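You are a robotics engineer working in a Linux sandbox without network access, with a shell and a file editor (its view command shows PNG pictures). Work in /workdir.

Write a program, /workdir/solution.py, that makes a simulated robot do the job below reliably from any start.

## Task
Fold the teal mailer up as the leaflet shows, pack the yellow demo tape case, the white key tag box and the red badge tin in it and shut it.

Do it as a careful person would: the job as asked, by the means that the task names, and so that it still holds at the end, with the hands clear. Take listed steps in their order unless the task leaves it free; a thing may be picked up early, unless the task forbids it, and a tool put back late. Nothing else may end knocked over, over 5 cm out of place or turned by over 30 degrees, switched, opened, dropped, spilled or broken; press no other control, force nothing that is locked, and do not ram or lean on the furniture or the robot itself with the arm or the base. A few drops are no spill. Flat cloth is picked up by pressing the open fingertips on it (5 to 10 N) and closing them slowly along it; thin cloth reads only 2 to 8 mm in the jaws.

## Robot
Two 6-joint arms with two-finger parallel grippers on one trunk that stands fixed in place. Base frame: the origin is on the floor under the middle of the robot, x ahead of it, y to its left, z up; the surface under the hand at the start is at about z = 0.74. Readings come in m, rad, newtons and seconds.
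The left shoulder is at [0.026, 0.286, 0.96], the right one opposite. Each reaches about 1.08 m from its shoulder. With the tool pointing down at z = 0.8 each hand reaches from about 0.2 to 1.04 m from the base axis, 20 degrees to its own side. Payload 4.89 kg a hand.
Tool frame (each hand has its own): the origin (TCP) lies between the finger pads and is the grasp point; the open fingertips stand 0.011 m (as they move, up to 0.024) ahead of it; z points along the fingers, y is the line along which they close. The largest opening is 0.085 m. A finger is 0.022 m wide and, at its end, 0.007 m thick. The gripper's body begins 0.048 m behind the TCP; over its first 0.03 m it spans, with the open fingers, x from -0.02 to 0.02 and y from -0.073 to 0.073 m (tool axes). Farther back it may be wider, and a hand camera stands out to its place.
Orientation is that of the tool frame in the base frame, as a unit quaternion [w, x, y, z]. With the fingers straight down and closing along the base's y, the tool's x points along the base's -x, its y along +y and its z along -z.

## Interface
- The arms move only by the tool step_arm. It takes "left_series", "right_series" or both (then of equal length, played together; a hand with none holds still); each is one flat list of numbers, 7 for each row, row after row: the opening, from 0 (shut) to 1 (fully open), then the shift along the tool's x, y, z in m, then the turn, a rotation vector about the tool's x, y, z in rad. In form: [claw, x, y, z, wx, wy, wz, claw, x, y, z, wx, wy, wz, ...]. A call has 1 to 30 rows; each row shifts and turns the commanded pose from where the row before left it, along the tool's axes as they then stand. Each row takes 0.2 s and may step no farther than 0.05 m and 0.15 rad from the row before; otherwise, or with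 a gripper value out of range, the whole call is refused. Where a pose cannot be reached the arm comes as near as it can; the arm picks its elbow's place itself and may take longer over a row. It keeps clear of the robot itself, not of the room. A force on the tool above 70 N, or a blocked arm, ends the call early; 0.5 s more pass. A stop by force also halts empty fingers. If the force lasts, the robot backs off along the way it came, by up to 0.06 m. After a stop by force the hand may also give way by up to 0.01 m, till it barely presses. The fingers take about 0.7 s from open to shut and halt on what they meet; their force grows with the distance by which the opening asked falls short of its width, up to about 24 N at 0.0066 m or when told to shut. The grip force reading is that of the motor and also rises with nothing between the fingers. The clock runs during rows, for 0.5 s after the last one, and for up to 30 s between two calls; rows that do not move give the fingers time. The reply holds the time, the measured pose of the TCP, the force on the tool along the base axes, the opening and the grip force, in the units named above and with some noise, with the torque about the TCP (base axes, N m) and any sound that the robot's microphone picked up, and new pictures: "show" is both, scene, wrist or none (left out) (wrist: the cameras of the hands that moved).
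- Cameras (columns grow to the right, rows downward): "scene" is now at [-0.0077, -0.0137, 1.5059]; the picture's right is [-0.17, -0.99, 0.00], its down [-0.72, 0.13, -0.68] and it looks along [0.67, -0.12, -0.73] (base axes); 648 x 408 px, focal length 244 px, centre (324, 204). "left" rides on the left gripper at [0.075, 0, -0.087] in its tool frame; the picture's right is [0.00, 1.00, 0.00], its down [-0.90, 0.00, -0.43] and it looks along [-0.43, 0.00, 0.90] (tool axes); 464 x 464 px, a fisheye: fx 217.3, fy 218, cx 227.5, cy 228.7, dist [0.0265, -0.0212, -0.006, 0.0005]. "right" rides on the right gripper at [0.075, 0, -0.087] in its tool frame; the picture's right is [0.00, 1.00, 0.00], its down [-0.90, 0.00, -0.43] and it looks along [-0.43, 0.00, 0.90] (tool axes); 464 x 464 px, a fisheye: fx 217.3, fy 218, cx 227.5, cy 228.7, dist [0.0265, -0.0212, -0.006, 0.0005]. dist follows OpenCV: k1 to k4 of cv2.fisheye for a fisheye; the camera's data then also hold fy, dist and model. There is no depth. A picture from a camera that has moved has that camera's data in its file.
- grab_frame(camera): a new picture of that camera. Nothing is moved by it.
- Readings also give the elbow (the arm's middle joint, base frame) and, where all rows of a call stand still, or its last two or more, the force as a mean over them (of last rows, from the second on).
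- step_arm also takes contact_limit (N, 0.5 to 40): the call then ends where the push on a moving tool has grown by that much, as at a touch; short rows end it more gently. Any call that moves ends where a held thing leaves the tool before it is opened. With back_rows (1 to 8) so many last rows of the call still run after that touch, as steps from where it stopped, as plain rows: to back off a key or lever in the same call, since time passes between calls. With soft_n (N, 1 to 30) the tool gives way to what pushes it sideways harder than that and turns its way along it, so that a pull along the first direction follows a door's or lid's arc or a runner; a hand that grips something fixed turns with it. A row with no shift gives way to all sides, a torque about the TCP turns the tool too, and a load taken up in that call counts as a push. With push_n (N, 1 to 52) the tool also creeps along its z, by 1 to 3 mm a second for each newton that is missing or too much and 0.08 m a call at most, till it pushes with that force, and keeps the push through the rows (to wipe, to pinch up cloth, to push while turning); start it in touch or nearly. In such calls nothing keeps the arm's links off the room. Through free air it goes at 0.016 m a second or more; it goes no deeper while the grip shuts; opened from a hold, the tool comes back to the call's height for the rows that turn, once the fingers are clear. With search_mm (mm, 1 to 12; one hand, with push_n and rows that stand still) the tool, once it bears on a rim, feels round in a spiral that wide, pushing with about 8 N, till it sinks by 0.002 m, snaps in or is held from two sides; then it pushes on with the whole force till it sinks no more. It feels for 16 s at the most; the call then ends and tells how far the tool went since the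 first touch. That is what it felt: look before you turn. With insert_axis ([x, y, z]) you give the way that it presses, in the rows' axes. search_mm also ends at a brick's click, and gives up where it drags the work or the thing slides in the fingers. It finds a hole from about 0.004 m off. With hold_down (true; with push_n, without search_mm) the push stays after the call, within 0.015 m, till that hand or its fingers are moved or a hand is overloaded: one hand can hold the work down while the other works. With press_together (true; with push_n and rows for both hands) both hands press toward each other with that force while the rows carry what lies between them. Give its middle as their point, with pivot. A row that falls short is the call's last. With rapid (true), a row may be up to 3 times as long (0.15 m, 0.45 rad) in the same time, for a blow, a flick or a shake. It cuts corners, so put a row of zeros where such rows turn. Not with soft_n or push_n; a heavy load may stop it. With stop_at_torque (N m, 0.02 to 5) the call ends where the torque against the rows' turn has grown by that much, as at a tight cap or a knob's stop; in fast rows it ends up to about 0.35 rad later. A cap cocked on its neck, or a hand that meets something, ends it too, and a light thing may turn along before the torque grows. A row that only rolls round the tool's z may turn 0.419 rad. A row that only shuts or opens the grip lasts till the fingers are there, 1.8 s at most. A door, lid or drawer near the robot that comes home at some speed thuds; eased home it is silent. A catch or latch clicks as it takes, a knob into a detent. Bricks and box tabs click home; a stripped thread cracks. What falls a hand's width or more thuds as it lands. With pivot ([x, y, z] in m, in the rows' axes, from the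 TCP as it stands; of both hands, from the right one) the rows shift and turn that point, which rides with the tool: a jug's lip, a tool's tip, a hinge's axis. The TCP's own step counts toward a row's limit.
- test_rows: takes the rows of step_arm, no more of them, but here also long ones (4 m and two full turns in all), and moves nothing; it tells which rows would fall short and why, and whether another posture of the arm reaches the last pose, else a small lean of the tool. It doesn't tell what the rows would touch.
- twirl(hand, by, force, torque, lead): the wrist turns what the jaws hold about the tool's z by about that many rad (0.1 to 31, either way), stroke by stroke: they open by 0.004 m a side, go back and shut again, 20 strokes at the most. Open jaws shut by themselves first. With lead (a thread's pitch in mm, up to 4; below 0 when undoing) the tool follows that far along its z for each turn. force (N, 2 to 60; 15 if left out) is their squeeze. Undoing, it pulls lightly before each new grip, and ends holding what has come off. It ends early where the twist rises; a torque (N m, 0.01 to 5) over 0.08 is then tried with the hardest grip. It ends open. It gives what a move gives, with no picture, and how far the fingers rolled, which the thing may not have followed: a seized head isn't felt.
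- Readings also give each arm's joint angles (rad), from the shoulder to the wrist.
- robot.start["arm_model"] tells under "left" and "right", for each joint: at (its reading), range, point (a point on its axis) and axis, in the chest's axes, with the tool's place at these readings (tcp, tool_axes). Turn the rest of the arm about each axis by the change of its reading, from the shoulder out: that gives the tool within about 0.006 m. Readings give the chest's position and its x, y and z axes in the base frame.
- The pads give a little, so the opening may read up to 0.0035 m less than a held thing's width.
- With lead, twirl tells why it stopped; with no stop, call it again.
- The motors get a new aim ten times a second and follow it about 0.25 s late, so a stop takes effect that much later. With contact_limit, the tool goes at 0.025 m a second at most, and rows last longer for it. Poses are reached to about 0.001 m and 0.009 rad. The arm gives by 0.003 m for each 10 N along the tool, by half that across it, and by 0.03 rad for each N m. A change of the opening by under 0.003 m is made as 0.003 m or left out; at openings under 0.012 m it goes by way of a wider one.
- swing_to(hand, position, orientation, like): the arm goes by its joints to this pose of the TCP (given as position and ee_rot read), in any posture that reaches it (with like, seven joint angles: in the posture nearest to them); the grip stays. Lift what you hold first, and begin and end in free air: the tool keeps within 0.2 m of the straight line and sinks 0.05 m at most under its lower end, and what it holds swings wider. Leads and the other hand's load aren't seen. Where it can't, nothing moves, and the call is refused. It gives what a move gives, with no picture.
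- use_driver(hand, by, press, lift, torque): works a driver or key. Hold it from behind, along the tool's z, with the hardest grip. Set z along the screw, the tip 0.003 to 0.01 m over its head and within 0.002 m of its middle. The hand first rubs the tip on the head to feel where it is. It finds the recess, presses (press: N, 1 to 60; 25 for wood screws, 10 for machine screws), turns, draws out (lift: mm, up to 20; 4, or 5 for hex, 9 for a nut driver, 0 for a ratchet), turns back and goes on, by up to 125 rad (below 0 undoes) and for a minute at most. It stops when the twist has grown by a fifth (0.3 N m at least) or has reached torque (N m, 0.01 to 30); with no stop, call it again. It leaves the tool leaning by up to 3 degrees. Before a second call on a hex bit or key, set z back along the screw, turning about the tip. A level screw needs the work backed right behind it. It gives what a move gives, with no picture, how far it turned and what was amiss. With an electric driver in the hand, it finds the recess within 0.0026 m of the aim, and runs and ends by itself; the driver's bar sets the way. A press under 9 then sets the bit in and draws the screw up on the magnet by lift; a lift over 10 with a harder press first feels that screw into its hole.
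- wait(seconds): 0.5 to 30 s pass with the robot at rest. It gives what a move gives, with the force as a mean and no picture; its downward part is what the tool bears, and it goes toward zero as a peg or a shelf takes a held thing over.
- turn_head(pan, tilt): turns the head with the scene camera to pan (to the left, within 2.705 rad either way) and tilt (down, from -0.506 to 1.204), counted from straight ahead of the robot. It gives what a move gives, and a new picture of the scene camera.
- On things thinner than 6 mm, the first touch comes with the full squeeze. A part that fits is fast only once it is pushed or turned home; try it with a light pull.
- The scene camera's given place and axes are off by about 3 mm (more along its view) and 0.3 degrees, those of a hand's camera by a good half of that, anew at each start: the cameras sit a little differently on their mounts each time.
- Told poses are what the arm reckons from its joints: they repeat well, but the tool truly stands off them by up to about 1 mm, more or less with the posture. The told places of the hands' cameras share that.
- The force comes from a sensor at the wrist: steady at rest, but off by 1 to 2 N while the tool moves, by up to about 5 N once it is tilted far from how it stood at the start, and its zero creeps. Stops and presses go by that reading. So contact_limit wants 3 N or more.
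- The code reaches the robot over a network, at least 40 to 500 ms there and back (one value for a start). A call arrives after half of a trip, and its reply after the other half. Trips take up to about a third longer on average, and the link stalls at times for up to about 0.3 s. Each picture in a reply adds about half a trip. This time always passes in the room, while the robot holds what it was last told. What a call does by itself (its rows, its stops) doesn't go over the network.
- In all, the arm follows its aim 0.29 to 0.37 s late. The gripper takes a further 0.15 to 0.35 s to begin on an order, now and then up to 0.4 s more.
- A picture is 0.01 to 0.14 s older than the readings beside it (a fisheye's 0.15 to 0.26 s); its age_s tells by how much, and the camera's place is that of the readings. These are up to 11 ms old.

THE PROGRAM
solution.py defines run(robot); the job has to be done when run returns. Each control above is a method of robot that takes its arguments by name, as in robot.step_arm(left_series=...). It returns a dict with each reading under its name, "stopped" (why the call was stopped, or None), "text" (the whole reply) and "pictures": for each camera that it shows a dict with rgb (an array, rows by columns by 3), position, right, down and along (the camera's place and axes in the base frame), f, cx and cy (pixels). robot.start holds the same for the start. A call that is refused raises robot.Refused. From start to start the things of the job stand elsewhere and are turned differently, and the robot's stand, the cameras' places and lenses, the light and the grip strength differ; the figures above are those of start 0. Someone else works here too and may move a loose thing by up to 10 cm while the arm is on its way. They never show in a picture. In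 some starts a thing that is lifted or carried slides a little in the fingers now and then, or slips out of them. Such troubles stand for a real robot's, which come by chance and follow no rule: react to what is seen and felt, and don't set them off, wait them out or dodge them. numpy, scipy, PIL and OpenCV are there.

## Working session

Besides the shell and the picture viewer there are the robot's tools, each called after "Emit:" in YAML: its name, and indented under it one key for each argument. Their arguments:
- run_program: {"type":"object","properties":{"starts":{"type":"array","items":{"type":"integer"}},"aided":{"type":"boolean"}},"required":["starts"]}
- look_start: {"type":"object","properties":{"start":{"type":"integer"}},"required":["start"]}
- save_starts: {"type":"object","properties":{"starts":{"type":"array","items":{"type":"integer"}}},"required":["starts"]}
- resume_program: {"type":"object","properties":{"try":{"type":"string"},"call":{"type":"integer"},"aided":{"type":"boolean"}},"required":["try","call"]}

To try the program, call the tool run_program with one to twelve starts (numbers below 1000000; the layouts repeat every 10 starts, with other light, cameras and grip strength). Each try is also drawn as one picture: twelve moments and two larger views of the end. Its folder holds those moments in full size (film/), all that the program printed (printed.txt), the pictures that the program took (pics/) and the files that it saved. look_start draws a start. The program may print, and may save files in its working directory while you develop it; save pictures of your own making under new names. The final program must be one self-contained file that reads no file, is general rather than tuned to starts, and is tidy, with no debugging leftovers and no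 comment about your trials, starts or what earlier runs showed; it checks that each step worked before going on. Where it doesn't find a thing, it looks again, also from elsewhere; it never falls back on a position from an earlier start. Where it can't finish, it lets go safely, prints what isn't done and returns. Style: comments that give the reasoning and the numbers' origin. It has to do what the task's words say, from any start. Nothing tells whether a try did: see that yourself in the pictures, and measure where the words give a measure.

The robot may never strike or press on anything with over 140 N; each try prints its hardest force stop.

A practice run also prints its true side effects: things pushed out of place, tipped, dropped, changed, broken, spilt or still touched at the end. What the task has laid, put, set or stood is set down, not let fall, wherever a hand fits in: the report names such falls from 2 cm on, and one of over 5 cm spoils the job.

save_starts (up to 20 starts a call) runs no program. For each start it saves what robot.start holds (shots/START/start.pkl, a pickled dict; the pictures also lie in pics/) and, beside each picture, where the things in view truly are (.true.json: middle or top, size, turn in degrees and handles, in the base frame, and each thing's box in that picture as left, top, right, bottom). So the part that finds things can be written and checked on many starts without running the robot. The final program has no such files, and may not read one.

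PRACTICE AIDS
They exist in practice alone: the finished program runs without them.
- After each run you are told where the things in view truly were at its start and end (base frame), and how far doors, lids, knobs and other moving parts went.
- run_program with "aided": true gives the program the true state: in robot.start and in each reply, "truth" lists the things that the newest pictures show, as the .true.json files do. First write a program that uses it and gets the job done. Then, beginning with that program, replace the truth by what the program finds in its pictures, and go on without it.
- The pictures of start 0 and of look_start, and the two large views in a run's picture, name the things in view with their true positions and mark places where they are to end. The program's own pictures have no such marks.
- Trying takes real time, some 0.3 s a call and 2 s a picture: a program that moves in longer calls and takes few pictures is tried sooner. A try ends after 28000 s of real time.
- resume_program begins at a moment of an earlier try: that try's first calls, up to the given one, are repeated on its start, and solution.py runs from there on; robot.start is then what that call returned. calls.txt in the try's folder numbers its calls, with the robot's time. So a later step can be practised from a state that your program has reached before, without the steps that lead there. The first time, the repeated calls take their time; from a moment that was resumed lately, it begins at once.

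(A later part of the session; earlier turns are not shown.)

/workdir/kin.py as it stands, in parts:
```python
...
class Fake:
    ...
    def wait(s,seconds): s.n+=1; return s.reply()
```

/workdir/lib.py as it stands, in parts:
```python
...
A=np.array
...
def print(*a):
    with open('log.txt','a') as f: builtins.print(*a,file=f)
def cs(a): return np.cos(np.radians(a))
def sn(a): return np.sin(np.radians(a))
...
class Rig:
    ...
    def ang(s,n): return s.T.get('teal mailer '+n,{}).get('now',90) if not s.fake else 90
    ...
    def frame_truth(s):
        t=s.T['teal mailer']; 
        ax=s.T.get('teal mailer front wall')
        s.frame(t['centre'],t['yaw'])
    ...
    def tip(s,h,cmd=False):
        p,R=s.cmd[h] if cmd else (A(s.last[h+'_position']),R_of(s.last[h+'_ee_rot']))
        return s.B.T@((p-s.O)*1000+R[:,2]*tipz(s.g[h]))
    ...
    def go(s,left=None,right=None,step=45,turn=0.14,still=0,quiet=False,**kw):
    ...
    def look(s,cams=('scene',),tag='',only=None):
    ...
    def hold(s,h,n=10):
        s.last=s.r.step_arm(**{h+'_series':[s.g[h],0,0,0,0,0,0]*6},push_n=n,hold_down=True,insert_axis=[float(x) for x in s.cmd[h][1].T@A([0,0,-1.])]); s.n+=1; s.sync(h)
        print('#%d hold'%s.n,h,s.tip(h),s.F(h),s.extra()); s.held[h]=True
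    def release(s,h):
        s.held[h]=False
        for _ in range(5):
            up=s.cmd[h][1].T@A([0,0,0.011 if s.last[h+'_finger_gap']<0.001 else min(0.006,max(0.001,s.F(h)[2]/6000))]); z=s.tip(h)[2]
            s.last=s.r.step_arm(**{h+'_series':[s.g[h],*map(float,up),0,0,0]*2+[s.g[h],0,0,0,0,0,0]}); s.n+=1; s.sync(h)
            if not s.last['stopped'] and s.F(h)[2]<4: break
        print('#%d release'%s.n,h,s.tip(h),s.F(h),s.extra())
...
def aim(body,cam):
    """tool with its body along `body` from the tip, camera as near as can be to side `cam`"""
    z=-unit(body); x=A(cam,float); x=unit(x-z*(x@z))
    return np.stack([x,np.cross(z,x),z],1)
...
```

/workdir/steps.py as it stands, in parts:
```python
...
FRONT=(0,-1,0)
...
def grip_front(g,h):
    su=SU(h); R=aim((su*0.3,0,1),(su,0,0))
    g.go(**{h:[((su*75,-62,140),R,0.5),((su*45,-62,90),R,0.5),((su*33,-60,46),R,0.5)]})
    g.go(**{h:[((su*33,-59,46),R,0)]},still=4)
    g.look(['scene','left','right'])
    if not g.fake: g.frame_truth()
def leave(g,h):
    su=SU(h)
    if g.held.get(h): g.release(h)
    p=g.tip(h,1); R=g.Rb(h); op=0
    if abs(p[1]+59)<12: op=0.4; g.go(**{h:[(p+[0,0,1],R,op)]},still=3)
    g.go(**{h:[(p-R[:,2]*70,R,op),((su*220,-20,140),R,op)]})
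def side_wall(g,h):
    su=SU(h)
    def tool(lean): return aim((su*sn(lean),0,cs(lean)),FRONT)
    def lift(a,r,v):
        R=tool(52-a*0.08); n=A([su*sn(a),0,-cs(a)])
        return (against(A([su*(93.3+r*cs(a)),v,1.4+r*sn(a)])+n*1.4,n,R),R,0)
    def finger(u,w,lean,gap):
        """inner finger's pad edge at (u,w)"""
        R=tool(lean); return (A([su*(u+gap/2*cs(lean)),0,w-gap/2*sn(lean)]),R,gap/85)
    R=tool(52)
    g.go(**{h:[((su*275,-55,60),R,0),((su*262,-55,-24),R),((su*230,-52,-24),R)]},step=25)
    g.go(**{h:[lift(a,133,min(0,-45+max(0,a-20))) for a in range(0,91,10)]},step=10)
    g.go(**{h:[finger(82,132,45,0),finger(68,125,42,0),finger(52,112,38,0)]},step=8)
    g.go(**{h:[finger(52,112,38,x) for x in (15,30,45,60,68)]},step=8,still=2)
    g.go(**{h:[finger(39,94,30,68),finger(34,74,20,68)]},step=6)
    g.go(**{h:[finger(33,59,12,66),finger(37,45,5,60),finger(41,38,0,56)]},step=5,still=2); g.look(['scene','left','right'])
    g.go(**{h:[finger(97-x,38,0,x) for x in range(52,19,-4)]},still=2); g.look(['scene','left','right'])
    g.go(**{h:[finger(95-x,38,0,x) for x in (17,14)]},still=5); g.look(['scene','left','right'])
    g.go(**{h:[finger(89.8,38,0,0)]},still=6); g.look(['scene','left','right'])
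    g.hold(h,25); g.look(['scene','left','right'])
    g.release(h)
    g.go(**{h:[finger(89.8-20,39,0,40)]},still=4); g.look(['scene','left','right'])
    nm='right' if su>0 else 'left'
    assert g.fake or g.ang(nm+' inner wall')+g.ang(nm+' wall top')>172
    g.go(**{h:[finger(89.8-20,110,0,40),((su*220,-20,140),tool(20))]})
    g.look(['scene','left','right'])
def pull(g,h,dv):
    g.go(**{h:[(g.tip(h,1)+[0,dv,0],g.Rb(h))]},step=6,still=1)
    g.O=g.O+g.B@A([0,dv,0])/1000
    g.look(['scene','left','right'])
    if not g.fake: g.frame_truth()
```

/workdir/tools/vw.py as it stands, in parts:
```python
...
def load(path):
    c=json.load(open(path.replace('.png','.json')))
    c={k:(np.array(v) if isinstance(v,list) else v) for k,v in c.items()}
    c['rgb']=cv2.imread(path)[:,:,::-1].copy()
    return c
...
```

Emit:
run_program:
  starts: [3]
  aided: true

```text
start 3: the program crashed; ended at 333 s after 155 calls; force stops 0; side effects: tape mailer front is still touched; tape mailer left inner is still touched; picture: runs/024_start3/film.png
truly, at the start (base frame, m): teal mailer middle [0.672, -0.256, 0.741], turned -108.0 degrees; yellow demo tape case middle [0.733, 0.123, 0.783], turned -89.0 degrees; teal mailer inside top [0.676, -0.257, 0.743], turned -108.0 degrees; white key tag box middle [0.554, 0.165, 0.757], turned -14.0 degrees; red badge tin middle [0.653, 0.122, 0.758], turned -89.0 degrees; green patch plug middle [0.762, 0.268, 0.754], turned -90.0 degrees; yellow patch plug middle [0.762, 0.228, 0.754], turned -90.0 degrees; red patch plug middle [0.762, 0.308, 0.754], turned -90.0 degrees; blue patch plug middle [0.762, 0.348, 0.754], turned -90.0 degrees; order board middle [0.643, 0.121, 0.744], turned -89.0 degrees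; orange patch plug middle [0.762, 0.388, 0.754], turned -90.0 degrees; purple patch plug middle [0.762, 0.428, 0.754], turned -90.0 degrees; green patch lead middle [0.895, 0.268, 0.752]; yellow patch lead middle [0.895, 0.228, 0.752]; red patch lead middle [0.895, 0.308, 0.752]; patch lead board middle [0.895, 0.328, 0.744], turned -90.0 degrees
truly, at the end (base frame, m): teal mailer middle [0.469, -0.225, 0.741], turned -90.0 degrees; yellow demo tape case middle [0.733, 0.123, 0.783], turned -89.0 degrees; teal mailer inside top [0.473, -0.225, 0.743], turned -90.0 degrees; white key tag box middle [0.554, 0.165, 0.757], turned -14.0 degrees; red badge tin middle [0.653, 0.122, 0.758], turned -89.0 degrees; teal mailer left wall top middle [0.468, -0.134, 0.813], turned to 88.6 degrees (shut 90.0, open 0.0); teal mailer left outer wall middle [0.468, -0.131, 0.777], turned to 88.8 degrees (shut 90.0, open 0.0); teal mailer left inner wall middle [0.469, -0.152, 0.781], turned to 67.9 degrees (shut 90.0, open 0.0); teal mailer left front ear middle [0.436, -0.135, 0.776], turned to 89.5 degrees (shut 90.0, open 0.0); teal mailer front wall middle [0.41, -0.225, 0.777], turned to 89.9 degrees (shut 90.0, open 0.0); teal mailer right front ear middle [0.437, -0.316, 0.776], turned to 87.7 degrees (shut 90.0, open 0.0); teal mailer back wall middle [0.531, -0.225, 0.777], turned to 85.6 degrees (shut 90.0, open 0.0); teal mailer right back ear middle [0.505, -0.316, 0.778], turned to 86.1 degrees (shut 90.0, open 0.0); teal mailer right outer wall middle [0.47, -0.354, 0.742], turned to 0.5 degrees (shut 90.0, open 0.0); teal mailer lid middle [0.537, -0.225, 0.87], turned to 0.7 degrees (shut 90.0, open 0.0); teal mailer right wall top middle [0.47, -0.393, 0.742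], turned to -1.0 degrees (shut 90.0, open 0.0)
truly, parts that move: teal mailer left back ear turns from 90 (shut) to 0 (open) degrees: 0 at the start, -32.1 to 148.3 on the way, 89.9 at the end; teal mailer right back ear turns from 90 (shut) to 0 (open) degrees: 0 at the start, -32.1 to 146.6 on the way, 86.1 at the end; teal mailer left wall top turns from 90 (shut) to 0 (open) degrees: 0 at the start, -0.8 to 96.8 on the way, 88.6 at the end; teal mailer right wall top turns from 90 (shut) to 0 (open) degrees: 0 at the start, -1.2 to 0.1 on the way, -1 at the end; teal mailer left outer wall turns from 90 (shut) to 0 (open) degrees: -0 at the start, -0 to 90.3 on the way, 88.8 at the end; teal mailer right outer wall turns from 90 (shut) to 0 (open) degrees: -0 at the start, -0 to 1.1 on the way, 0.5 at the end; teal mailer left inner wall turns from 90 (shut) to 0 (open) degrees: 0 at the start, 0 to 76.3 on the way, 67.9 at the end; teal mailer right inner wall turns from 90 (shut) to 0 (open) degrees: 0 at the start, 0 to 1.3 on the way, 1.1 at the end
Traceback (most recent call last):
  File "solution.py", line 8, in run
    pull(g,'right',-20); upright(g,'left'); side_wall(g,'left')
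                                            ~~~~~~~~~^^^^^^^^^^
  File "/workdir/steps.py", line 164, in side_wall
    assert g.fake or g.ang(nm+' inner wall')+g.ang(nm+' wall top')>172
           ^^^^^^^^^^^^^^^^^^^^^^^^^^^^^^^^^^^^^^^^^^^^^^^^^^^^^^^^^^^
AssertionError
```

```bash
cd /workdir && cat runs/024*/log.txt | cut -c1-190 | sed -n 17,120p
```

```text
#26 hold left [-189.9   -2.6    5.5] [-4.1 -7.2 36.9] 
#27 r [-19.2  35.3  67.5] F [0.6 1.6 1.9] 
#28 r [-24.4  17.3  36.5] F [-0.8  3.3 25.7] 
   #29  Bwall 145, Fwall -2, LBear -15, Lin 1, Ltop -1, lid 2, RBear -15, box [-1. -3.  1.] yaw -89.0 tilt 0
#30 r [-24.1  15.3  31.8] F [-0.1  1.1 14.2] 
   #31  Bwall 149, Fwall -2, LBear -32, Lin 1, Ltop -1, lid 2, RBear -32, box [-1. -3.  1.] yaw -89.0 tilt 0
#33 r [221.2 130.4 140.9] F [0.3 1.1 0. ] 
   #34  Bwall 88, LBear -15, Lin 1, Ltop -1, RBear -15, box [-1. -3.  2.] yaw -89.0 tilt 0
#35 release left [-189.8   -2.3   11.9] [-0.  -0.1  0.9] 
#36 l [ -34.  -159.6   39.8] F [-0.4 -1.3  1.9] | r [241.1  -5.6 101.9] F [-0.2  0.2 -0.1] 
#37 r [90.5 -1.1 51.4] F [ 0.4  0.3 -0.3] 
#40 hold right [59.1  0.9  3.3] [-2.1 -5.4 31.8] 
#41 l [ -35.1 -128.6  -24.4] F [-0.8 -7.8  0.9] 
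#42 l [-27.5 -60.6  55.7] F [ 0.2 -4.6  1.2] 
   #43  Bwall 88, Fwall 100, lid 1, RBear -15, box [-0. -1.  1.] yaw -90.0 tilt 0
#44 l [ -34.8 -116.3   26.5] F [-0.3 -0.9  1.2] 
#45 release right [58.5  0.7 14.9] [ 0.   0.7 -1. ] 
#46 r [191.   -2.6  30.4] F [-0.3  0.4  0. ] 
#49 hold right [190.6  -2.8   3.3] [-3.4 -5.2 37.8] 
   #50  Bwall 88, Fwall 52, Ltop -1, RBear -15, Rin 1, Rtop -1, box [-0. -1.  2.] yaw -90.0 tilt 0
#51 l [-29.1 -70.7  54.9] F [-0.1 -3.3  0.7] 
#52 l [-22.4 -18.9  34.2] F [-3.  -0.2 24.3] 
   #53  Bwall 88, Fwall 145, LBear -15, LFear -17, lid 1, RBear -15, RFear -17, Rin 1, Rtop -1, box [0. 2. 1.] yaw -91.0 tilt 0
#54 l [-22.1 -19.6  29.3] F [ 0.3 -0.1 14.9] 
   #55  Bwall 88, Fwall 149, LBear -15, LFear -29, lid 1, RBear -15, RFear -29, Rin 1, Rtop -1, box [0. 2. 1.] yaw -91.0 tilt 0
#56 l [ -59.7 -113.4  118.8] F [ 0.3 -0.4  0.7] 
   #59  Fwall 88, LFear -14, lid 1, RBear -15, RFear -14, Rin 1, Rtop -1, box [0. 2. 2.] yaw -91.0 tilt 0
#60 release right [190.6  -2.9  12.6] [-0.3  0.4 -1.1] 
#61 r [218.9 -19.6 140. ] F [-0.2  0.  -0.8] 
#62 l [-32.9 -58.7  44.2] F [0.5 0.4 1.8] gap 42.8 
#63 l [-32.9 -57.9  44.4] F [0.1 0.5 1.5] gap 2.8 
   #66  Bwall 87, Fwall 90, LBear -15, LFear -14, Ltop -1, lid 1, RFear -14, Rin 1, Rtop -1, box [-1.  1.  2.] yaw -90.0 tilt 0
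#67 r [ 115.2 -103.2   22. ] F [ 0.3  0.1 -0.4] 
#68 r [119.  -32.2  11.6] F [ 2.4 -0.9 -0.5] 
#69 r [ 57.7 -25.8  11.1] F [ 1.   1.2 -0.3] 
#70 r [149.6 -14.7  50.5] F [-0.4  0.3 -0.6] 
   #73  Bwall 83, Fwall 90, LBear -15, LFear -14, lid 1, RBear -15, RFear 88, Rin 1, Rtop -1, box [0. 0. 2.] yaw -90.0 tilt 0
#74 r [114.9 104.9  19.5] F [ 0.6  0.3 -0.7] 
#75 r [119.2  35.   14.6] F [ 1.4  1.2 -0.7] 
#76 r [57.4 27.7 13.4] F [ 1.2 -0.9 -1.6] 
#77 r [150.   15.5  50.8] F [-0.3  0.4 -0.7] 
   #80  Bwall 81, Fwall 90, LBear -15, LFear -14, lid 1, RBear 86, RFear 88, Rin 1, Rtop -1, box [0. 0. 2.] yaw -90.0 tilt 0
#81 r [213.9  -0.  110.9] F [-0.2 -0.1 -0.6] 
#82 l [-32.4 -59.   45.4] F [0.  0.7 1. ] gap 34.0 
#83 l [-220.   -19.3  138.8] F [-0.2 -0.1  1.3] gap 34.0 
#84 r [ 32.9 -60.1  46.5] F [ 0.1  0.7 -0.3] gap 42.3 
#85 r [ 32.5 -58.4  46.5] F [-0.4  0.3 -0.3] gap 2.8 
   #88  Bwall 81, Fwall 90, LFear -14, Lin 1, lid 1, RBear 86, RFear 88, Rtop -1, box [0. 1. 2.] yaw -90.0 tilt 0
#89 l [-116.1 -102.9   21.1] F [-0.9  1.3  2.2] 
#90 l [-119.4  -31.6   10.1] F [-2.   0.7  2.7] 
#91 l [-58.  -24.3  10. ] F [-1.1  2.6  3.1] 
#92 l [-150.6  -13.9   49.2] F [-0.2  1.5  2.5] 
   #95  Bwall 80, Fwall 90, LBear -15, LFear 86, Lin 1, Ltop -1, RBear 86, RFear 88, box [0. 0. 2.] yaw -90.0 tilt 0
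#96 l [-116.5  105.4   17.1] F [-0.8  0.9  2.3] 
#97 l [-119.9   35.4   13.2] F [-1.7  2.4  2.5] 
#98 l [-58.3  28.5  11.4] F [-1.8  0.9  2.8] 
#99 l [-150.4   15.7   48.7] F [-1.3  1.2  2.4] 
   #102  Bwall 80, Fwall 90, LBear 87, LFear 86, Lin 1, Ltop -1, RBear 86, RFear 88, box [0. 0. 2.] yaw -90.0 tilt 0
#103 l [-215.     1.   109.8] F [0.1 1.1 2. ] 
#104 r [ 33.3 -79.6  46.7] F [-0.5  0.3 -0.3] gap 2.8 
   #107  Bwall 80, Fwall 90, LFear 86, Lin 1, Ltop -1, lid 1, RBear 86, RFear 88, Rtop -1, box [ 1. -1.  2.] yaw -90.0 tilt 0
   drift left [-1.2  2.  -1.4]
#108 l [-121.2  152.   138.6] F [-1.   0.9  2. ] 
#109 l [-121.1  100.9  138.7] F [-1.4  1.6  2.7] 
#110 l [-120.6   60.7  139. ] F [-1.2  2.6  2.8] 
   #113  Bwall 92, Fwall 90, LBear 87, LFear 86, Lwing 3, lid 2, RBear 86, RFear 88, flap 1, box [0. 0. 2.] yaw -90.0 tilt 0
#114 l [-120.3   81.1  139. ] F [-1.2  0.9  2.1] 
#115 l [-220.1    1.3  139.3] F [-1.1  0.7  2.2] 
   #118  Bwall 87, Fwall 90, LBear 87, LFear 86, Lin 1, Lwing 2, lid 1, RBear 86, RFear 88, Rtop -1, box [0. 0. 2.] yaw -90.0 tilt 0
#119 l [-230.1  -52.1  -24.4] F [-1.8  1.3  2.9] 
#120 l [-99.8   1.  128. ] F [-1.4  1.   1.8] 
#121 l [-52.4   1.1 111.3] F [-1.5  1.8  4. ] 
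#122 l [-78.6   1.   90.4] F [-0.7  0.6  4.4] gap 68.3 
#123 l [-65.8   0.5  61.4] F [-0.7  1.4  2.7] gap 68.1 
#124 l [-68.8   1.   37.8] F [0.3 0.2 2.6] gap 56.4 
   #127  Bwall 85, Fwall 90, LBear 90, LFear 90, Lin 33, Lwing 1, Lout 90, Ltop 94, lid 1, RBear 86, RFear 88, Rtop -1, box [0. 0. 2.] yaw -90.0 tilt 0
#128 l [-86.3   0.2  36.9] F [ 3.1  0.2 -0.7] gap 20.5 
   #131  Bwall 86, Fwall 90, LFear 90, Lin 66, Lout 89, Ltop 97, lid 1, RBear 86, RFear 88, Rtop -1, box [-2.  0.  2.] yaw -90.0 tilt 0
#132 l [-86.7   0.2  36.8] F [ 4.8 -0.4 -0.3] gap 20.0 
   #135  Bwall 86, Fwall 90, LFear 90, Lin 69, Lout 89, Ltop 94, lid 1, RBear 86, RFear 88, Rtop -1, box [-2.  0.  2.] yaw -90.0 tilt 0
#136 l [-87.7   0.3  37.7] F [ 6.8 -0.6  0.4] gap 19.1 
   #139  Bwall 86, Fwall 90, LFear 90, Lin 74, Lout 89, Ltop 90, lid 1, RBear 86, RFear 88, Rtop -1, box [-2.  0.  2.] yaw -90.0 tilt 0
#140 hold left [-87.3   0.3  36.8] [ 0.3 -6.3 23.4] 
   #143  Bwall 86, Fwall 90, LFear 90, Lin 75, Lout 89, Ltop 90, lid 1, RBear 86, RFear 88, Rtop -1, box [-2.  0.  1.] yaw -90.0 tilt 0
#145 release left [-87.2   0.5  36.9] [ 5.7 -1.5  2.1] 
#146 l [-92.    0.4  38. ] F [ 1.4 -0.   0.7] gap 40.0 
   #149  Bwall 86, Fwall 90, LFear 90, Lin 68, Lout 89, Ltop 89, lid 1, RBear 86, RFear 88, Rtop -1, box [-1.  0.  2.] yaw -90.0 tilt 0
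```

```bash
cd /workdir && sed -n 125,156p runs/024*/calls.txt | cut -c1-160; python tools/sheet.py 024 @-6:
```

```text
125 294.1 s step_arm
126 300.8 s step_arm
127 303.6 s step_arm
128 306.1 s step_arm
129 308.3 s step_arm
130 310.6 s step_arm
131 310.9 s grab_frame
132 311.3 s grab_frame
133 311.7 s grab_frame
134 315.0 s step_arm
135 315.2 s grab_frame
136 315.6 s grab_frame
137 316.1 s grab_frame
138 318.8 s step_arm
139 319.0 s grab_frame
140 319.4 s grab_frame
141 319.8 s grab_frame
142 322.3 s step_arm
143 322.6 s grab_frame
144 323.0 s grab_frame
145 323.4 s grab_frame
146 325.6 s step_arm
147 325.9 s grab_frame
148 326.3 s grab_frame
149 326.7 s grab_frame
150 328.4 s step_arm
151 330.0 s step_arm
152 331.9 s step_arm
153 332.2 s grab_frame
154 332.6 s grab_frame
155 333.0 s grab_frame
```

View /workdir/pics/s.png

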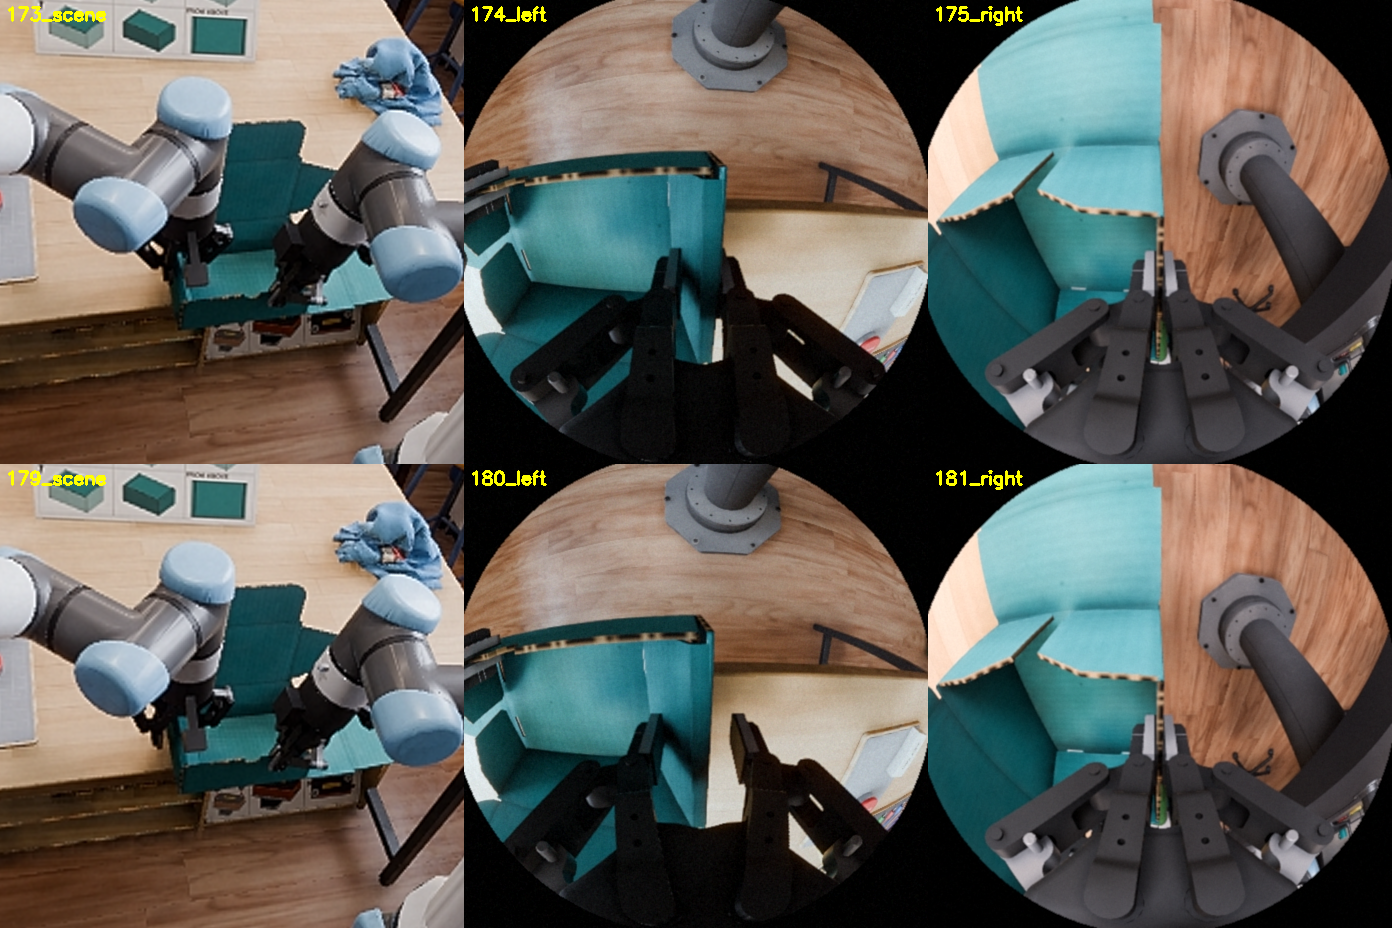

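```bash
cd /workdir && cp solution.py bak/sol_024.py && cat > solution.py <<'E'
import sys; sys.path.insert(0,'/workdir')
from steps import *
def run(robot):
    g=Rig(robot); g.look(['scene','left','right']); g.frame_truth()
    h='left'; su=-1
    def tool(lean): return aim((su*sn(lean),0,cs(lean)),FRONT)
    def finger(u,w,lean,gap):
        R=tool(lean); return (A([su*(u+gap/2*cs(lean)),0,w-gap/2*sn(lean)]),R,gap/85)
    L=lambda: g.look(['left'],only=['Lin','Ltop','Lout','Bwall'])
    g.go(**{h:[finger(97-x,w,0,x) for x,w in ((52,33),(48,28),(44,24),(40,20),(36,17),(33,15))]},still=2); L()
    for x,w in ((28,16),(24,18),(20,20),(16,20),(12,19)):
        g.go(**{h:[finger(96-x,w,0,x)]},still=3); L()
    g.go(**{h:[finger(89.8,19,0,0)]},still=5); L()
    g.go(**{h:[finger(89.8-20,19,0,40)]},still=4); L()
E
```

```text
(no output)
```

Emit:
resume_program:
  try: "024_start3"
  call: 130
  aided: true

```text
start 3: the program ran to its end; ended at 332 s after 19 calls; force stops 0; side effects: tape mailer front is still touched; picture: runs/025_start3/film.png
truly, at the start (base frame, m): teal mailer middle [0.672, -0.256, 0.741], turned -108.0 degrees; yellow demo tape case middle [0.733, 0.123, 0.783], turned -89.0 degrees; teal mailer inside top [0.676, -0.257, 0.743], turned -108.0 degrees; white key tag box middle [0.554, 0.165, 0.757], turned -14.0 degrees; red badge tin middle [0.653, 0.122, 0.758], turned -89.0 degrees; green patch plug middle [0.762, 0.268, 0.754], turned -90.0 degrees; yellow patch plug middle [0.762, 0.228, 0.754], turned -90.0 degrees; red patch plug middle [0.762, 0.308, 0.754], turned -90.0 degrees; blue patch plug middle [0.762, 0.348, 0.754], turned -90.0 degrees; order board middle [0.643, 0.121, 0.744], turned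 -89.0 degrees; orange patch plug middle [0.762, 0.388, 0.754], turned -90.0 degrees; purple patch plug middle [0.762, 0.428, 0.754], turned -90.0 degrees; green patch lead middle [0.895, 0.268, 0.752]; yellow patch lead middle [0.895, 0.228, 0.752]; red patch lead middle [0.895, 0.308, 0.752]; patch lead board middle [0.895, 0.328, 0.744], turned -90.0 degrees
truly, at the end (base frame, m): teal mailer middle [0.469, -0.225, 0.742], turned -90.0 degrees; yellow demo tape case middle [0.733, 0.123, 0.783], turned -89.0 degrees; teal mailer inside top [0.473, -0.225, 0.743], turned -90.0 degrees; white key tag box middle [0.554, 0.165, 0.757], turned -14.0 degrees; red badge tin middle [0.653, 0.122, 0.758], turned -89.0 degrees; teal mailer left inner wall middle [0.469, -0.139, 0.78], turned to 101.4 degrees (shut 90.0, open 0.0); teal mailer left outer wall middle [0.469, -0.132, 0.778], turned to 89.7 degrees (shut 90.0, open 0.0); teal mailer left wall top middle [0.469, -0.135, 0.814], turned to 77.9 degrees (shut 90.0, open 0.0); teal mailer left front ear middle [0.436, -0.135, 0.776], turned to 89.5 degrees (shut 90.0, open 0.0); teal mailer left back ear middle [0.504, -0.135, 0.778], turned to 89.5 degrees (shut 90.0, open 0.0); teal mailer front wall middle [0.41, -0.225, 0.777], turned to 90.1 degrees (shut 90.0, open 0.0); teal mailer right front ear middle [0.437, -0.316, 0.776], turned to 87.6 degrees (shut 90.0, open 0.0); teal mailer back wall middle [0.531, -0.225, 0.777], turned to 85.5 degrees (shut 90.0, open 0.0); teal mailer right back ear middle [0.505, -0.317, 0.778], turned to 86.1 degrees (shut 90.0, open 0.0); teal mailer right outer wall middle [0.469, -0.354, 0.742], turned to 0.6 degrees (shut 90.0, open 0.0); teal mailer lid middle [0.537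, -0.226, 0.87], turned to 0.6 degrees (shut 90.0, open 0.0)
truly, parts that move: teal mailer left back ear turns from 90 (shut) to 0 (open) degrees: 0 at the start, -32.1 to 148.3 on the way, 89.5 at the end; teal mailer right back ear turns from 90 (shut) to 0 (open) degrees: 0 at the start, -32.1 to 146.6 on the way, 86.1 at the end; teal mailer left wall top turns from 90 (shut) to 0 (open) degrees: 0 at the start, -0.8 to 97.9 on the way, 77.9 at the end; teal mailer right wall top turns from 90 (shut) to 0 (open) degrees: 0 at the start, -1.2 to 0.1 on the way, -1 at the end; teal mailer left outer wall turns from 90 (shut) to 0 (open) degrees: -0 at the start, -0 to 90.3 on the way, 89.7 at the end; teal mailer right outer wall turns from 90 (shut) to 0 (open) degrees: -0 at the start, -0 to 1.1 on the way, 0.6 at the end; teal mailer left inner wall turns from 90 (shut) to 0 (open) degrees: 0 at the start, 0 to 109.4 on the way, 101.4 at the end; teal mailer right inner wall turns from 90 (shut) to 0 (open) degrees: 0 at the start, 0 to 1.3 on the way, 1.1 at the end
```

```bash
cd /workdir && cat $(ls -d runs/* | tail -1)/log.txt | cut -c1-200
```

```text
   #3  Bwall 85, Fwall 90, LBear 90, LFear 90, Lin 33, Lwing 1, Lout 90, Ltop 94, lid 1, RBear 86, RFear 88, Rtop -1, box [ 469. -226.  742.] yaw -90.0 tilt 0
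#4 l [-80.3   0.3  14.7] F [1.3 0.2 1.7] gap 33.1 
   #5  Bwall 86, Lin 61, Lout 90, Ltop 97, box [-1.  0.  1.] yaw -90.0 tilt 0
#6 l [-81.7  -0.   15. ] F [ 2.4 -0.   0.2] gap 28.8 
   #7  Bwall 86, Lin 64, Lout 90, Ltop 98, box [-1.  0.  2.] yaw -90.0 tilt 0
#8 l [-83.2   0.2  16.7] F [ 3.3 -0.3 -0.7] gap 26.5 
   #9  Bwall 86, Lin 68, Lout 89, Ltop 95, box [-2.  0.  2.] yaw -90.0 tilt 0
#10 l [-85.3  -0.4  19.1] F [ 3.8 -0.4 -1.6] gap 23.9 
   #11  Bwall 86, Lin 77, Lout 89, Ltop 88, box [-3.  0.  3.] yaw -89.0 tilt 1
#12 l [-87.1  -0.5  19.1] F [ 4.9 -0.4 -0.1] gap 20.5 
   #13  Bwall 86, Lin 88, Lout 89, Ltop 81, box [-3.  0.  3.] yaw -89.0 tilt 1
#14 l [-89.1  -0.7  18.9] F [ 4.5 -0.6  1.4] gap 15.6 
   #15  Bwall 86, Lin 101, Lout 90, Ltop 72, box [-2.  0.  2.] yaw -89.0 tilt 1
#16 l [-90.2  -0.4  18.2] F [-0.6  1.3  0.6] gap 9.2 
   #17  Bwall 86, Lin 109, Lout 90, Ltop 71, box [0. 0. 2.] yaw -90.0 tilt 0
#18 l [-90.1  -0.1  18.5] F [0.3 0.5 0.2] gap 40.5 
   #19  Bwall 86, Lin 101, Lout 90, Ltop 78, box [-1.  0.  2.] yaw -90.0 tilt 0
```

```bash
cd /workdir && tail -3 runs/025*/calls.txt; cat > solution.py <<'E'
import sys; sys.path.insert(0,'/workdir')
from steps import *
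def run(robot):
    g=Rig(robot); g.look(['scene','left','right']); g.frame_truth()
    h='left'; su=-1
    def tool(lean): return aim((su*sn(lean),0,cs(lean)),FRONT)
    L=lambda: g.look(['left'],only=['Lin','Ltop','Lout','Bwall'])
    g.go(left=[((-90,0,100),tool(0),0.47)]); L()
    g.go(left=[((-88,0,90),tool(0),0)],still=4)
    g.go(left=[((-88,0,70),tool(0),0)],step=2,contact_limit=4); L()
    for k in range(5):
        g.go(left=[(g.tip(h,1)-[0,0,2.5],tool(0),0)],still=3); L()
    g.go(left=[((-88,0,100),tool(0),0)],step=4,still=3); L()
    g.r.wait(seconds=5); L()
E
```

```text
147 329.8 s grab_frame
148 331.9 s step_arm
149 332.1 s grab_frame
```

Emit:
resume_program:
  try: "025_start3"
  call: 149
  aided: true

```text
start 3: the program ran to its end; ended at 362 s after 22 calls; force stops 0; side effects: tape mailer front is still touched; picture: runs/026_start3/film.png
truly, at the start (base frame, m): teal mailer middle [0.672, -0.256, 0.741], turned -108.0 degrees; yellow demo tape case middle [0.733, 0.123, 0.783], turned -89.0 degrees; teal mailer inside top [0.676, -0.257, 0.743], turned -108.0 degrees; white key tag box middle [0.554, 0.165, 0.757], turned -14.0 degrees; red badge tin middle [0.653, 0.122, 0.758], turned -89.0 degrees; green patch plug middle [0.762, 0.268, 0.754], turned -90.0 degrees; yellow patch plug middle [0.762, 0.228, 0.754], turned -90.0 degrees; red patch plug middle [0.762, 0.308, 0.754], turned -90.0 degrees; blue patch plug middle [0.762, 0.348, 0.754], turned -90.0 degrees; order board middle [0.643, 0.121, 0.744], turned -89.0 degrees; orange patch plug middle [0.762, 0.388, 0.754], turned -90.0 degrees; purple patch plug middle [0.762, 0.428, 0.754], turned -90.0 degrees; green patch lead middle [0.895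, 0.268, 0.752]; yellow patch lead middle [0.895, 0.228, 0.752]; red patch lead middle [0.895, 0.308, 0.752]; patch lead board middle [0.895, 0.328, 0.744], turned -90.0 degrees
truly, at the end (base frame, m): teal mailer middle [0.469, -0.226, 0.742], turned -90.0 degrees; yellow demo tape case middle [0.733, 0.123, 0.783], turned -89.0 degrees; teal mailer inside top [0.473, -0.226, 0.743], turned -90.0 degrees; white key tag box middle [0.554, 0.165, 0.757], turned -14.0 degrees; red badge tin middle [0.653, 0.122, 0.758], turned -89.0 degrees; teal mailer front wall middle [0.41, -0.226, 0.777], turned to 89.9 degrees (shut 90.0, open 0.0); teal mailer left wall top middle [0.469, -0.135, 0.813], turned to 89.9 degrees (shut 90.0, open 0.0); teal mailer left lid wing middle [0.531, -0.117, 0.87], turned to 1.3 degrees (shut 90.0, open 0.0); teal mailer right front ear middle [0.437, -0.317, 0.776], turned to 87.6 degrees (shut 90.0, open 0.0); teal mailer left inner wall middle [0.469, -0.139, 0.778], turned to 89.5 degrees (shut 90.0, open 0.0); teal mailer left outer wall middle [0.469, -0.132, 0.777], turned to 89.6 degrees (shut 90.0, open 0.0); teal mailer left back ear middle [0.503, -0.136, 0.777], turned to 89.5 degrees (shut 90.0, open 0.0); teal mailer left front ear middle [0.437, -0.136, 0.776], turned to 89.5 degrees (shut 90.0, open 0.0); teal mailer lid middle [0.532, -0.226, 0.87], turned to 0.6 degrees (shut 90.0, open 0.0); teal mailer right back ear middle [0.503, -0.317, 0.777], turned to 86.1 degrees (shut 90.0, open 0.0); teal mailer right outer wall middle [0.469, -0.355, 0.742], turned to 0.5 degrees (shut 90.0, open 0.0)
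truly, parts that move: teal mailer left inner wall turns from 90 (shut) to 0 (open) degrees: 33.5 at the start, 33.1 to 109.4 on the way, 89.5 at the end; teal mailer left wall top turns from 90 (shut) to 0 (open) degrees: 93.7 at the start, 70.6 to 97.9 on the way, 89.9 at the end; teal mailer left outer wall turns from 90 (shut) to 0 (open) degrees: 90.3 at the start, 89.1 to 90.3 on the way, 89.6 at the end; teal mailer left back ear turns from 90 (shut) to 0 (open) degrees: 89.9 at the start, 89.4 to 90 on the way, 89.5 at the end; teal mailer left front ear turns from 90 (shut) to 0 (open) degrees: 89.8 at the start, 89.5 to 90 on the way, 89.5 at the end; teal mailer front wall turns from 90 (shut) to 0 (open) degrees: 89.9 at the start, 89.8 to 90.5 on the way, 89.9 at the end; teal mailer right front ear turns from 90 (shut) to 0 (open) degrees: 87.7 at the start, 87.6 to 87.7 on the way, 87.6 at the end; teal mailer back wall turns from 90 (shut) to 0 (open) degrees: 84.9 at the start, 84.9 to 88 on the way, 88 at the end
```

```bash
cd /workdir && cat $(ls -d runs/* | tail -1)/log.txt | cut -c1-200
```

```text
   #3  Bwall 86, Fwall 90, LBear 90, LFear 90, Lin 101, Lwing 1, Lout 90, Ltop 78, lid 1, RBear 86, RFear 88, Rout 1, box [ 469. -225.  742.] yaw -90.0 tilt 0
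#4 l [-90.2   0.1  99.3] F [-0.8  0.   0.7] gap 40.5 
   #5  Bwall 86, Lin 101, Lout 90, Ltop 78, box [0. 0. 2.] yaw -90.0 tilt 0
#6 l [-87.9  -0.4  89.7] F [0.1 0.4 0.6] 
#7 l [-87.7  -0.1  74.8] F [0.1 0.5 1.5] heard: click, click ; stopped in row 10 (left hand): the force on the tool changed by as much as was asked; the commanded pose now lies on the row's l
   #8  Bwall 88, Lin 98, Lout 90, Ltop 81, box [ 1. -0.  1.] yaw -90.0 tilt 0
#9 l [-87.5  -0.1  74.5] F [ 0.3 -0.6  6.8] 
   #10  Bwall 88, Lin 98, Lout 90, Ltop 81, box [ 1. -0.  1.] yaw -90.0 tilt 0
#11 l [-87.    0.2  74.3] F [ 0.3 -1.  11.1] 
   #12  Bwall 88, Lin 98, Lout 90, Ltop 81, box [ 1. -0.  1.] yaw -90.0 tilt 0
#13 l [-87.    0.2  74. ] F [ 0.6 -2.2 14.7] 
   #14  Bwall 88, Lin 96, Lout 90, Ltop 84, box [ 1. -0.  1.] yaw -90.0 tilt 0
#15 l [-87.    0.2  73.5] F [-0.5 -3.2 18.9] 
   #16  Bwall 88, Lin 93, Lout 90, Ltop 88, box [ 1. -0.  1.] yaw -90.0 tilt 0
#17 l [-86.9   0.2  73.2] F [-1.1 -3.7 23. ] 
   #18  Bwall 88, Lin 90, Lout 90, Ltop 91, box [ 1. -0.  1.] yaw -90.0 tilt 0
#19 l [-88.    0.3 100.2] F [-0.2 -0.4 -0.3] 
   #20  Lin 90, Lout 90, Ltop 90, box [ 1. -0.  2.] yaw -90.0 tilt 0
   #21  Lin 90, Lout 90, Ltop 90, box [ 1. -0.  2.] yaw -90.0 tilt 0
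```

```bash
cd /workdir
python - <<'E'
s=open('steps.py').read()
a=s.index("    g.go(**{h:[finger(33,59,12,66)"); b=s.index("def pull")
s=s[:a]+'''    nm='RL'[su<0]; L=lambda: g.look([h],only=[nm+'in',nm+'top',nm+'out','Bwall'])
    g.go(**{h:[finger(33,59,12,66),finger(37,45,5,60),finger(41,38,0,56)]},step=5); L()
    g.go(**{h:[finger(97-x,w,0,x) for x,w in ((52,33),(48,28),(44,24),(40,20),(36,17),(33,15))]},still=2); L()
    g.go(**{h:[finger(96-x,w,0,x) for x,w in ((28,16),(24,18),(20,20),(16,20),(12,19)) for _ in range(3)]})
    g.go(**{h:[finger(89.8,19,0,0)]},still=4); L()
    g.go(**{h:[finger(89.8-20,19,0,40)]},still=3); L()
    assert g.fake or g.ang(('right' if su>0 else 'left')+' inner wall')>85
    g.go(**{h:[finger(89.8-20,92,0,40)]})
    g.go(**{h:[finger(88.5,88,0,0)]},still=3)
    g.go(**{h:[finger(88.5,70,0,0)]},step=2,contact_limit=4)
    g.hold(h,24); L()
    g.release(h)
    g.go(**{h:[finger(89,110,0,0)]}); L()
'''+s[b:]
open('steps.py','w').write(s)
E
tail -2 runs/026*/calls.txt; python - <<'E'
import json
for t in json.load(open('/workdir/shots/3/pics/000_scene.true.json'))['things']:
    if any(k in t['name'] for k in ('inside','tape case','key tag','badge','order')) or t['name']=='teal mailer': print(t)
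E
cat > solution.py <<'E'
import sys; sys.path.insert(0,'/workdir')
from steps import *
def run(robot):
    g=Rig(robot); g.look(['scene','left','right']); g.frame_truth()
    g.go(left=[((-220,-20,140),aim((-0.3,0,1),FRONT),0)])
    leave(g,'right'); grip_front(g,'left'); side_wall(g,'right')
E
```

```text
170 361.0 s wait
171 361.2 s grab_frame
{'name': 'teal mailer', 'centre': [0.672, -0.256, 0.741], 'size': [0.186, 0.118, 0.003], 'yaw': -108.0, 'tilt': 0, 'foot_top_z': [0.74, 0.743], 'box': [342, 170, 401, 203]}
{'name': 'yellow demo tape case', 'centre': [0.733, 0.123, 0.783], 'size': [0.109, 0.017, 0.069], 'yaw': -89.0, 'tilt': 0, 'foot_top_z': [0.749, 0.818], 'box': [238, 163, 275, 184]}
{'name': 'teal mailer inside', 'top': [0.676, -0.257, 0.743], 'size': [0.142, 0.091], 'yaw': -108.0}
{'name': 'white key tag box', 'centre': [0.554, 0.165, 0.757], 'size': [0.074, 0.04, 0.017], 'yaw': -14.0, 'tilt': 0, 'foot_top_z': [0.749, 0.766], 'box': [232, 211, 254, 235]}
{'name': 'red badge tin', 'centre': [0.653, 0.122, 0.758], 'size': [0.054, 0.054, 0.018], 'yaw': -89.0, 'tilt': 0, 'foot_top_z': [0.749, 0.767], 'box': [249, 189, 267, 205]}
{'name': 'order board', 'centre': [0.643, 0.121, 0.744], 'size': [0.14, 0.26, 0.009], 'yaw': -89.0, 'tilt': 0, 'foot_top_z': [0.74, 0.749], 'box': [235, 171, 283, 238]}
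```

Emit:
resume_program:
  try: "026_start3"
  call: 171
  aided: true

```text
start 3: the program ran to its end; ended at 421 s after 33 calls; force stops 0; side effects: tape mailer front is still touched; picture: runs/027_start3/film.png
truly, at the start (base frame, m): teal mailer middle [0.672, -0.256, 0.741], turned -108.0 degrees; yellow demo tape case middle [0.733, 0.123, 0.783], turned -89.0 degrees; teal mailer inside top [0.676, -0.257, 0.743], turned -108.0 degrees; white key tag box middle [0.554, 0.165, 0.757], turned -14.0 degrees; red badge tin middle [0.653, 0.122, 0.758], turned -89.0 degrees; green patch plug middle [0.762, 0.268, 0.754], turned -90.0 degrees; yellow patch plug middle [0.762, 0.228, 0.754], turned -90.0 degrees; red patch plug middle [0.762, 0.308, 0.754], turned -90.0 degrees; blue patch plug middle [0.762, 0.348, 0.754], turned -90.0 degrees; order board middle [0.643, 0.121, 0.744], turned -89.0 degrees; orange patch plug middle [0.762, 0.388, 0.754], turned -90.0 degrees; purple patch plug middle [0.762, 0.428, 0.754], turned -90.0 degrees; green patch lead middle [0.895, 0.268, 0.752]; yellow patch lead middle [0.895, 0.228, 0.752]; red patch lead middle [0.895, 0.308, 0.752]; patch lead board middle [0.895, 0.328, 0.744], turned -90.0 degrees
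truly, at the end (base frame, m): teal mailer middle [0.469, -0.225, 0.742], turned -90.0 degrees; yellow demo tape case middle [0.733, 0.123, 0.783], turned -89.0 degrees; teal mailer inside top [0.473, -0.225, 0.743], turned -90.0 degrees; white key tag box middle [0.554, 0.165, 0.757], turned -14.0 degrees; red badge tin middle [0.653, 0.122, 0.758], turned -89.0 degrees; teal mailer front wall middle [0.41, -0.225, 0.777], turned to 90.2 degrees (shut 90.0, open 0.0); teal mailer right wall top middle [0.469, -0.315, 0.812], turned to 93.6 degrees (shut 90.0, open 0.0); teal mailer right lid wing middle [0.529, -0.334, 0.87], turned to 0.3 degrees (shut 90.0, open 0.0); teal mailer left wall top middle [0.469, -0.135, 0.813], turned to 89.9 degrees (shut 90.0, open 0.0); teal mailer left inner wall middle [0.469, -0.139, 0.778], turned to 89.6 degrees (shut 90.0, open 0.0); teal mailer left outer wall middle [0.469, -0.132, 0.777], turned to 89.6 degrees (shut 90.0, open 0.0); teal mailer right outer wall middle [0.469, -0.319, 0.777], turned to 89.6 degrees (shut 90.0, open 0.0); teal mailer right inner wall middle [0.469, -0.311, 0.777], turned to 85.8 degrees (shut 90.0, open 0.0); teal mailer right back ear middle [0.502, -0.315, 0.776], turned to 89.5 degrees (shut 90.0, open 0.0); teal mailer right front ear middle [0.436, -0.315, 0.776], turned to 89.5 degrees (shut 90.0, open 0.0); teal mailer lid middle [0.529, -0.225, 0.87], turned to 0.5 degrees (shut 90.0, open 0.0)
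truly, parts that move: teal mailer left inner wall turns from 90 (shut) to 0 (open) degrees: 101.4 at the start, 89.5 to 101.4 on the way, 89.6 at the end; teal mailer left outer wall turns from 90 (shut) to 0 (open) degrees: 89.7 at the start, 89.6 to 90.3 on the way, 89.6 at the end; teal mailer left front ear turns from 90 (shut) to 0 (open) degrees: 89.5 at the start, 89.5 to 90 on the way, 89.5 at the end; teal mailer left wall top turns from 90 (shut) to 0 (open) degrees: 77.9 at the start, 77.9 to 90.9 on the way, 89.9 at the end; teal mailer left back ear turns from 90 (shut) to 0 (open) degrees: 89.5 at the start, 89.5 to 90 on the way, 89.5 at the end; teal mailer front wall turns from 90 (shut) to 0 (open) degrees: 90.1 at the start, 89.9 to 90.4 on the way, 90.2 at the end; teal mailer right front ear turns from 90 (shut) to 0 (open) degrees: 87.6 at the start, 87.6 to 90 on the way, 89.5 at the end; teal mailer back wall turns from 90 (shut) to 0 (open) degrees: 85.5 at the start, 85.5 to 88.3 on the way, 88.3 at the end
```

```bash
cd /workdir && cat $(ls -d runs/* | tail -1)/log.txt | cut -c1-200
```

```text
   #3  Fwall 90, LBear 90, LFear 90, Lin 90, Lwing 1, Lout 90, Ltop 90, lid 1, RBear 86, RFear 88, box [ 469. -226.  742.] yaw -90.0 tilt 0
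#4 l [-220.5  -20.   140.1] F [0.1 0.1 0.8] 
#5 r [ 32.1 -58.9  47.3] F [-0.5  0.5 -0.1] gap 34.0 
#6 r [220.  -20.  140.1] F [-0.5  0.6 -0.9] gap 34.0 
#7 l [-33.2 -60.6  46.5] F [-0.4  1.   1.4] gap 42.8 
#8 l [-32.6 -59.2  46.6] F [-0.6  0.8  1.7] gap 2.8 
   #11  Bwall 88, Fwall 90, LBear 90, LFear 90, Lin 90, Lwing 1, Lout 90, Ltop 90, RBear 86, RFear 88, Rin 1, Rtop -1, box [-1.  0.  1.] yaw -90.0 tilt 0
#12 r [230.  -51.8 -23.7] F [ 0.7  0.4 -0.4] 
#13 r [100.1  -0.2 128.7] F [ 1.4  0.6 -1.3] 
#14 r [ 51.7  -0.2 111.8] F [ 1.4 -0.   1.7] 
#15 r [78.5 -0.8 90.9] F [0.4 1.4 0.9] gap 68.8 
#16 r [65.7 -0.1 62.2] F [-0.2  0.4  0.5] gap 68.3 
#17 r [68.8 -0.1 38.4] F [-1.3  0.9  1.6] gap 56.4 
   #18  Bwall 88, Rin 26, Rout 90, Rtop 100, box [0. 0. 2.] yaw -90.0 tilt 0
#19 r [80.1 -0.2 14.9] F [-1.6  0.   1.3] gap 33.6 
   #20  Bwall 88, Rin 58, Rout 90, Rtop 100, box [ 1. -0.  2.] yaw -90.0 tilt 0
#21 r [87.8 -0.7 19.2] F [-6.   0.1  1.2] gap 17.9 
#22 r [90.2 -0.2 18.5] F [-0.4  0.5  0.1] gap 9.2 
   #23  Bwall 88, Rin 109, Rout 90, Rtop 71, box [0. 0. 2.] yaw -90.0 tilt 0
#24 r [90.  -0.1 18.7] F [-0.7  0.7 -0.4] gap 40.5 
   #25  Bwall 88, Rin 100, Rout 90, Rtop 79, box [ 1. -0.  2.] yaw -90.0 tilt 1
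#26 r [89.2 -1.1 91.2] F [-0.8  0.1 -0.8] gap 40.5 
#27 r [88.  -0.7 87.7] F [-0.5  0.3 -0.5] 
#28 r [88.1 -0.3 74.5] F [-1.2  0.6  1. ] heard: click, click ; stopped in row 9 (right hand): the force on the tool changed by as much as was asked; the commanded pose now lies on the row's l
#29 hold right [87.5 -0.2 72.9] [-0.8 -4.6 23.9] 
   #30  Rin 86, Rout 90, Rtop 95, box [0. 0. 2.] yaw -90.0 tilt 0
#31 release right [87.5 -0.5 85.8] [-0.5  0.6 -1.3] 
#32 r [ 89.8   0.  110.2] F [-0.6  0.6  0.1] 
   #33  Rin 86, Rout 90, Rtop 94, box [0. 0. 2.] yaw -90.0 tilt 0
```

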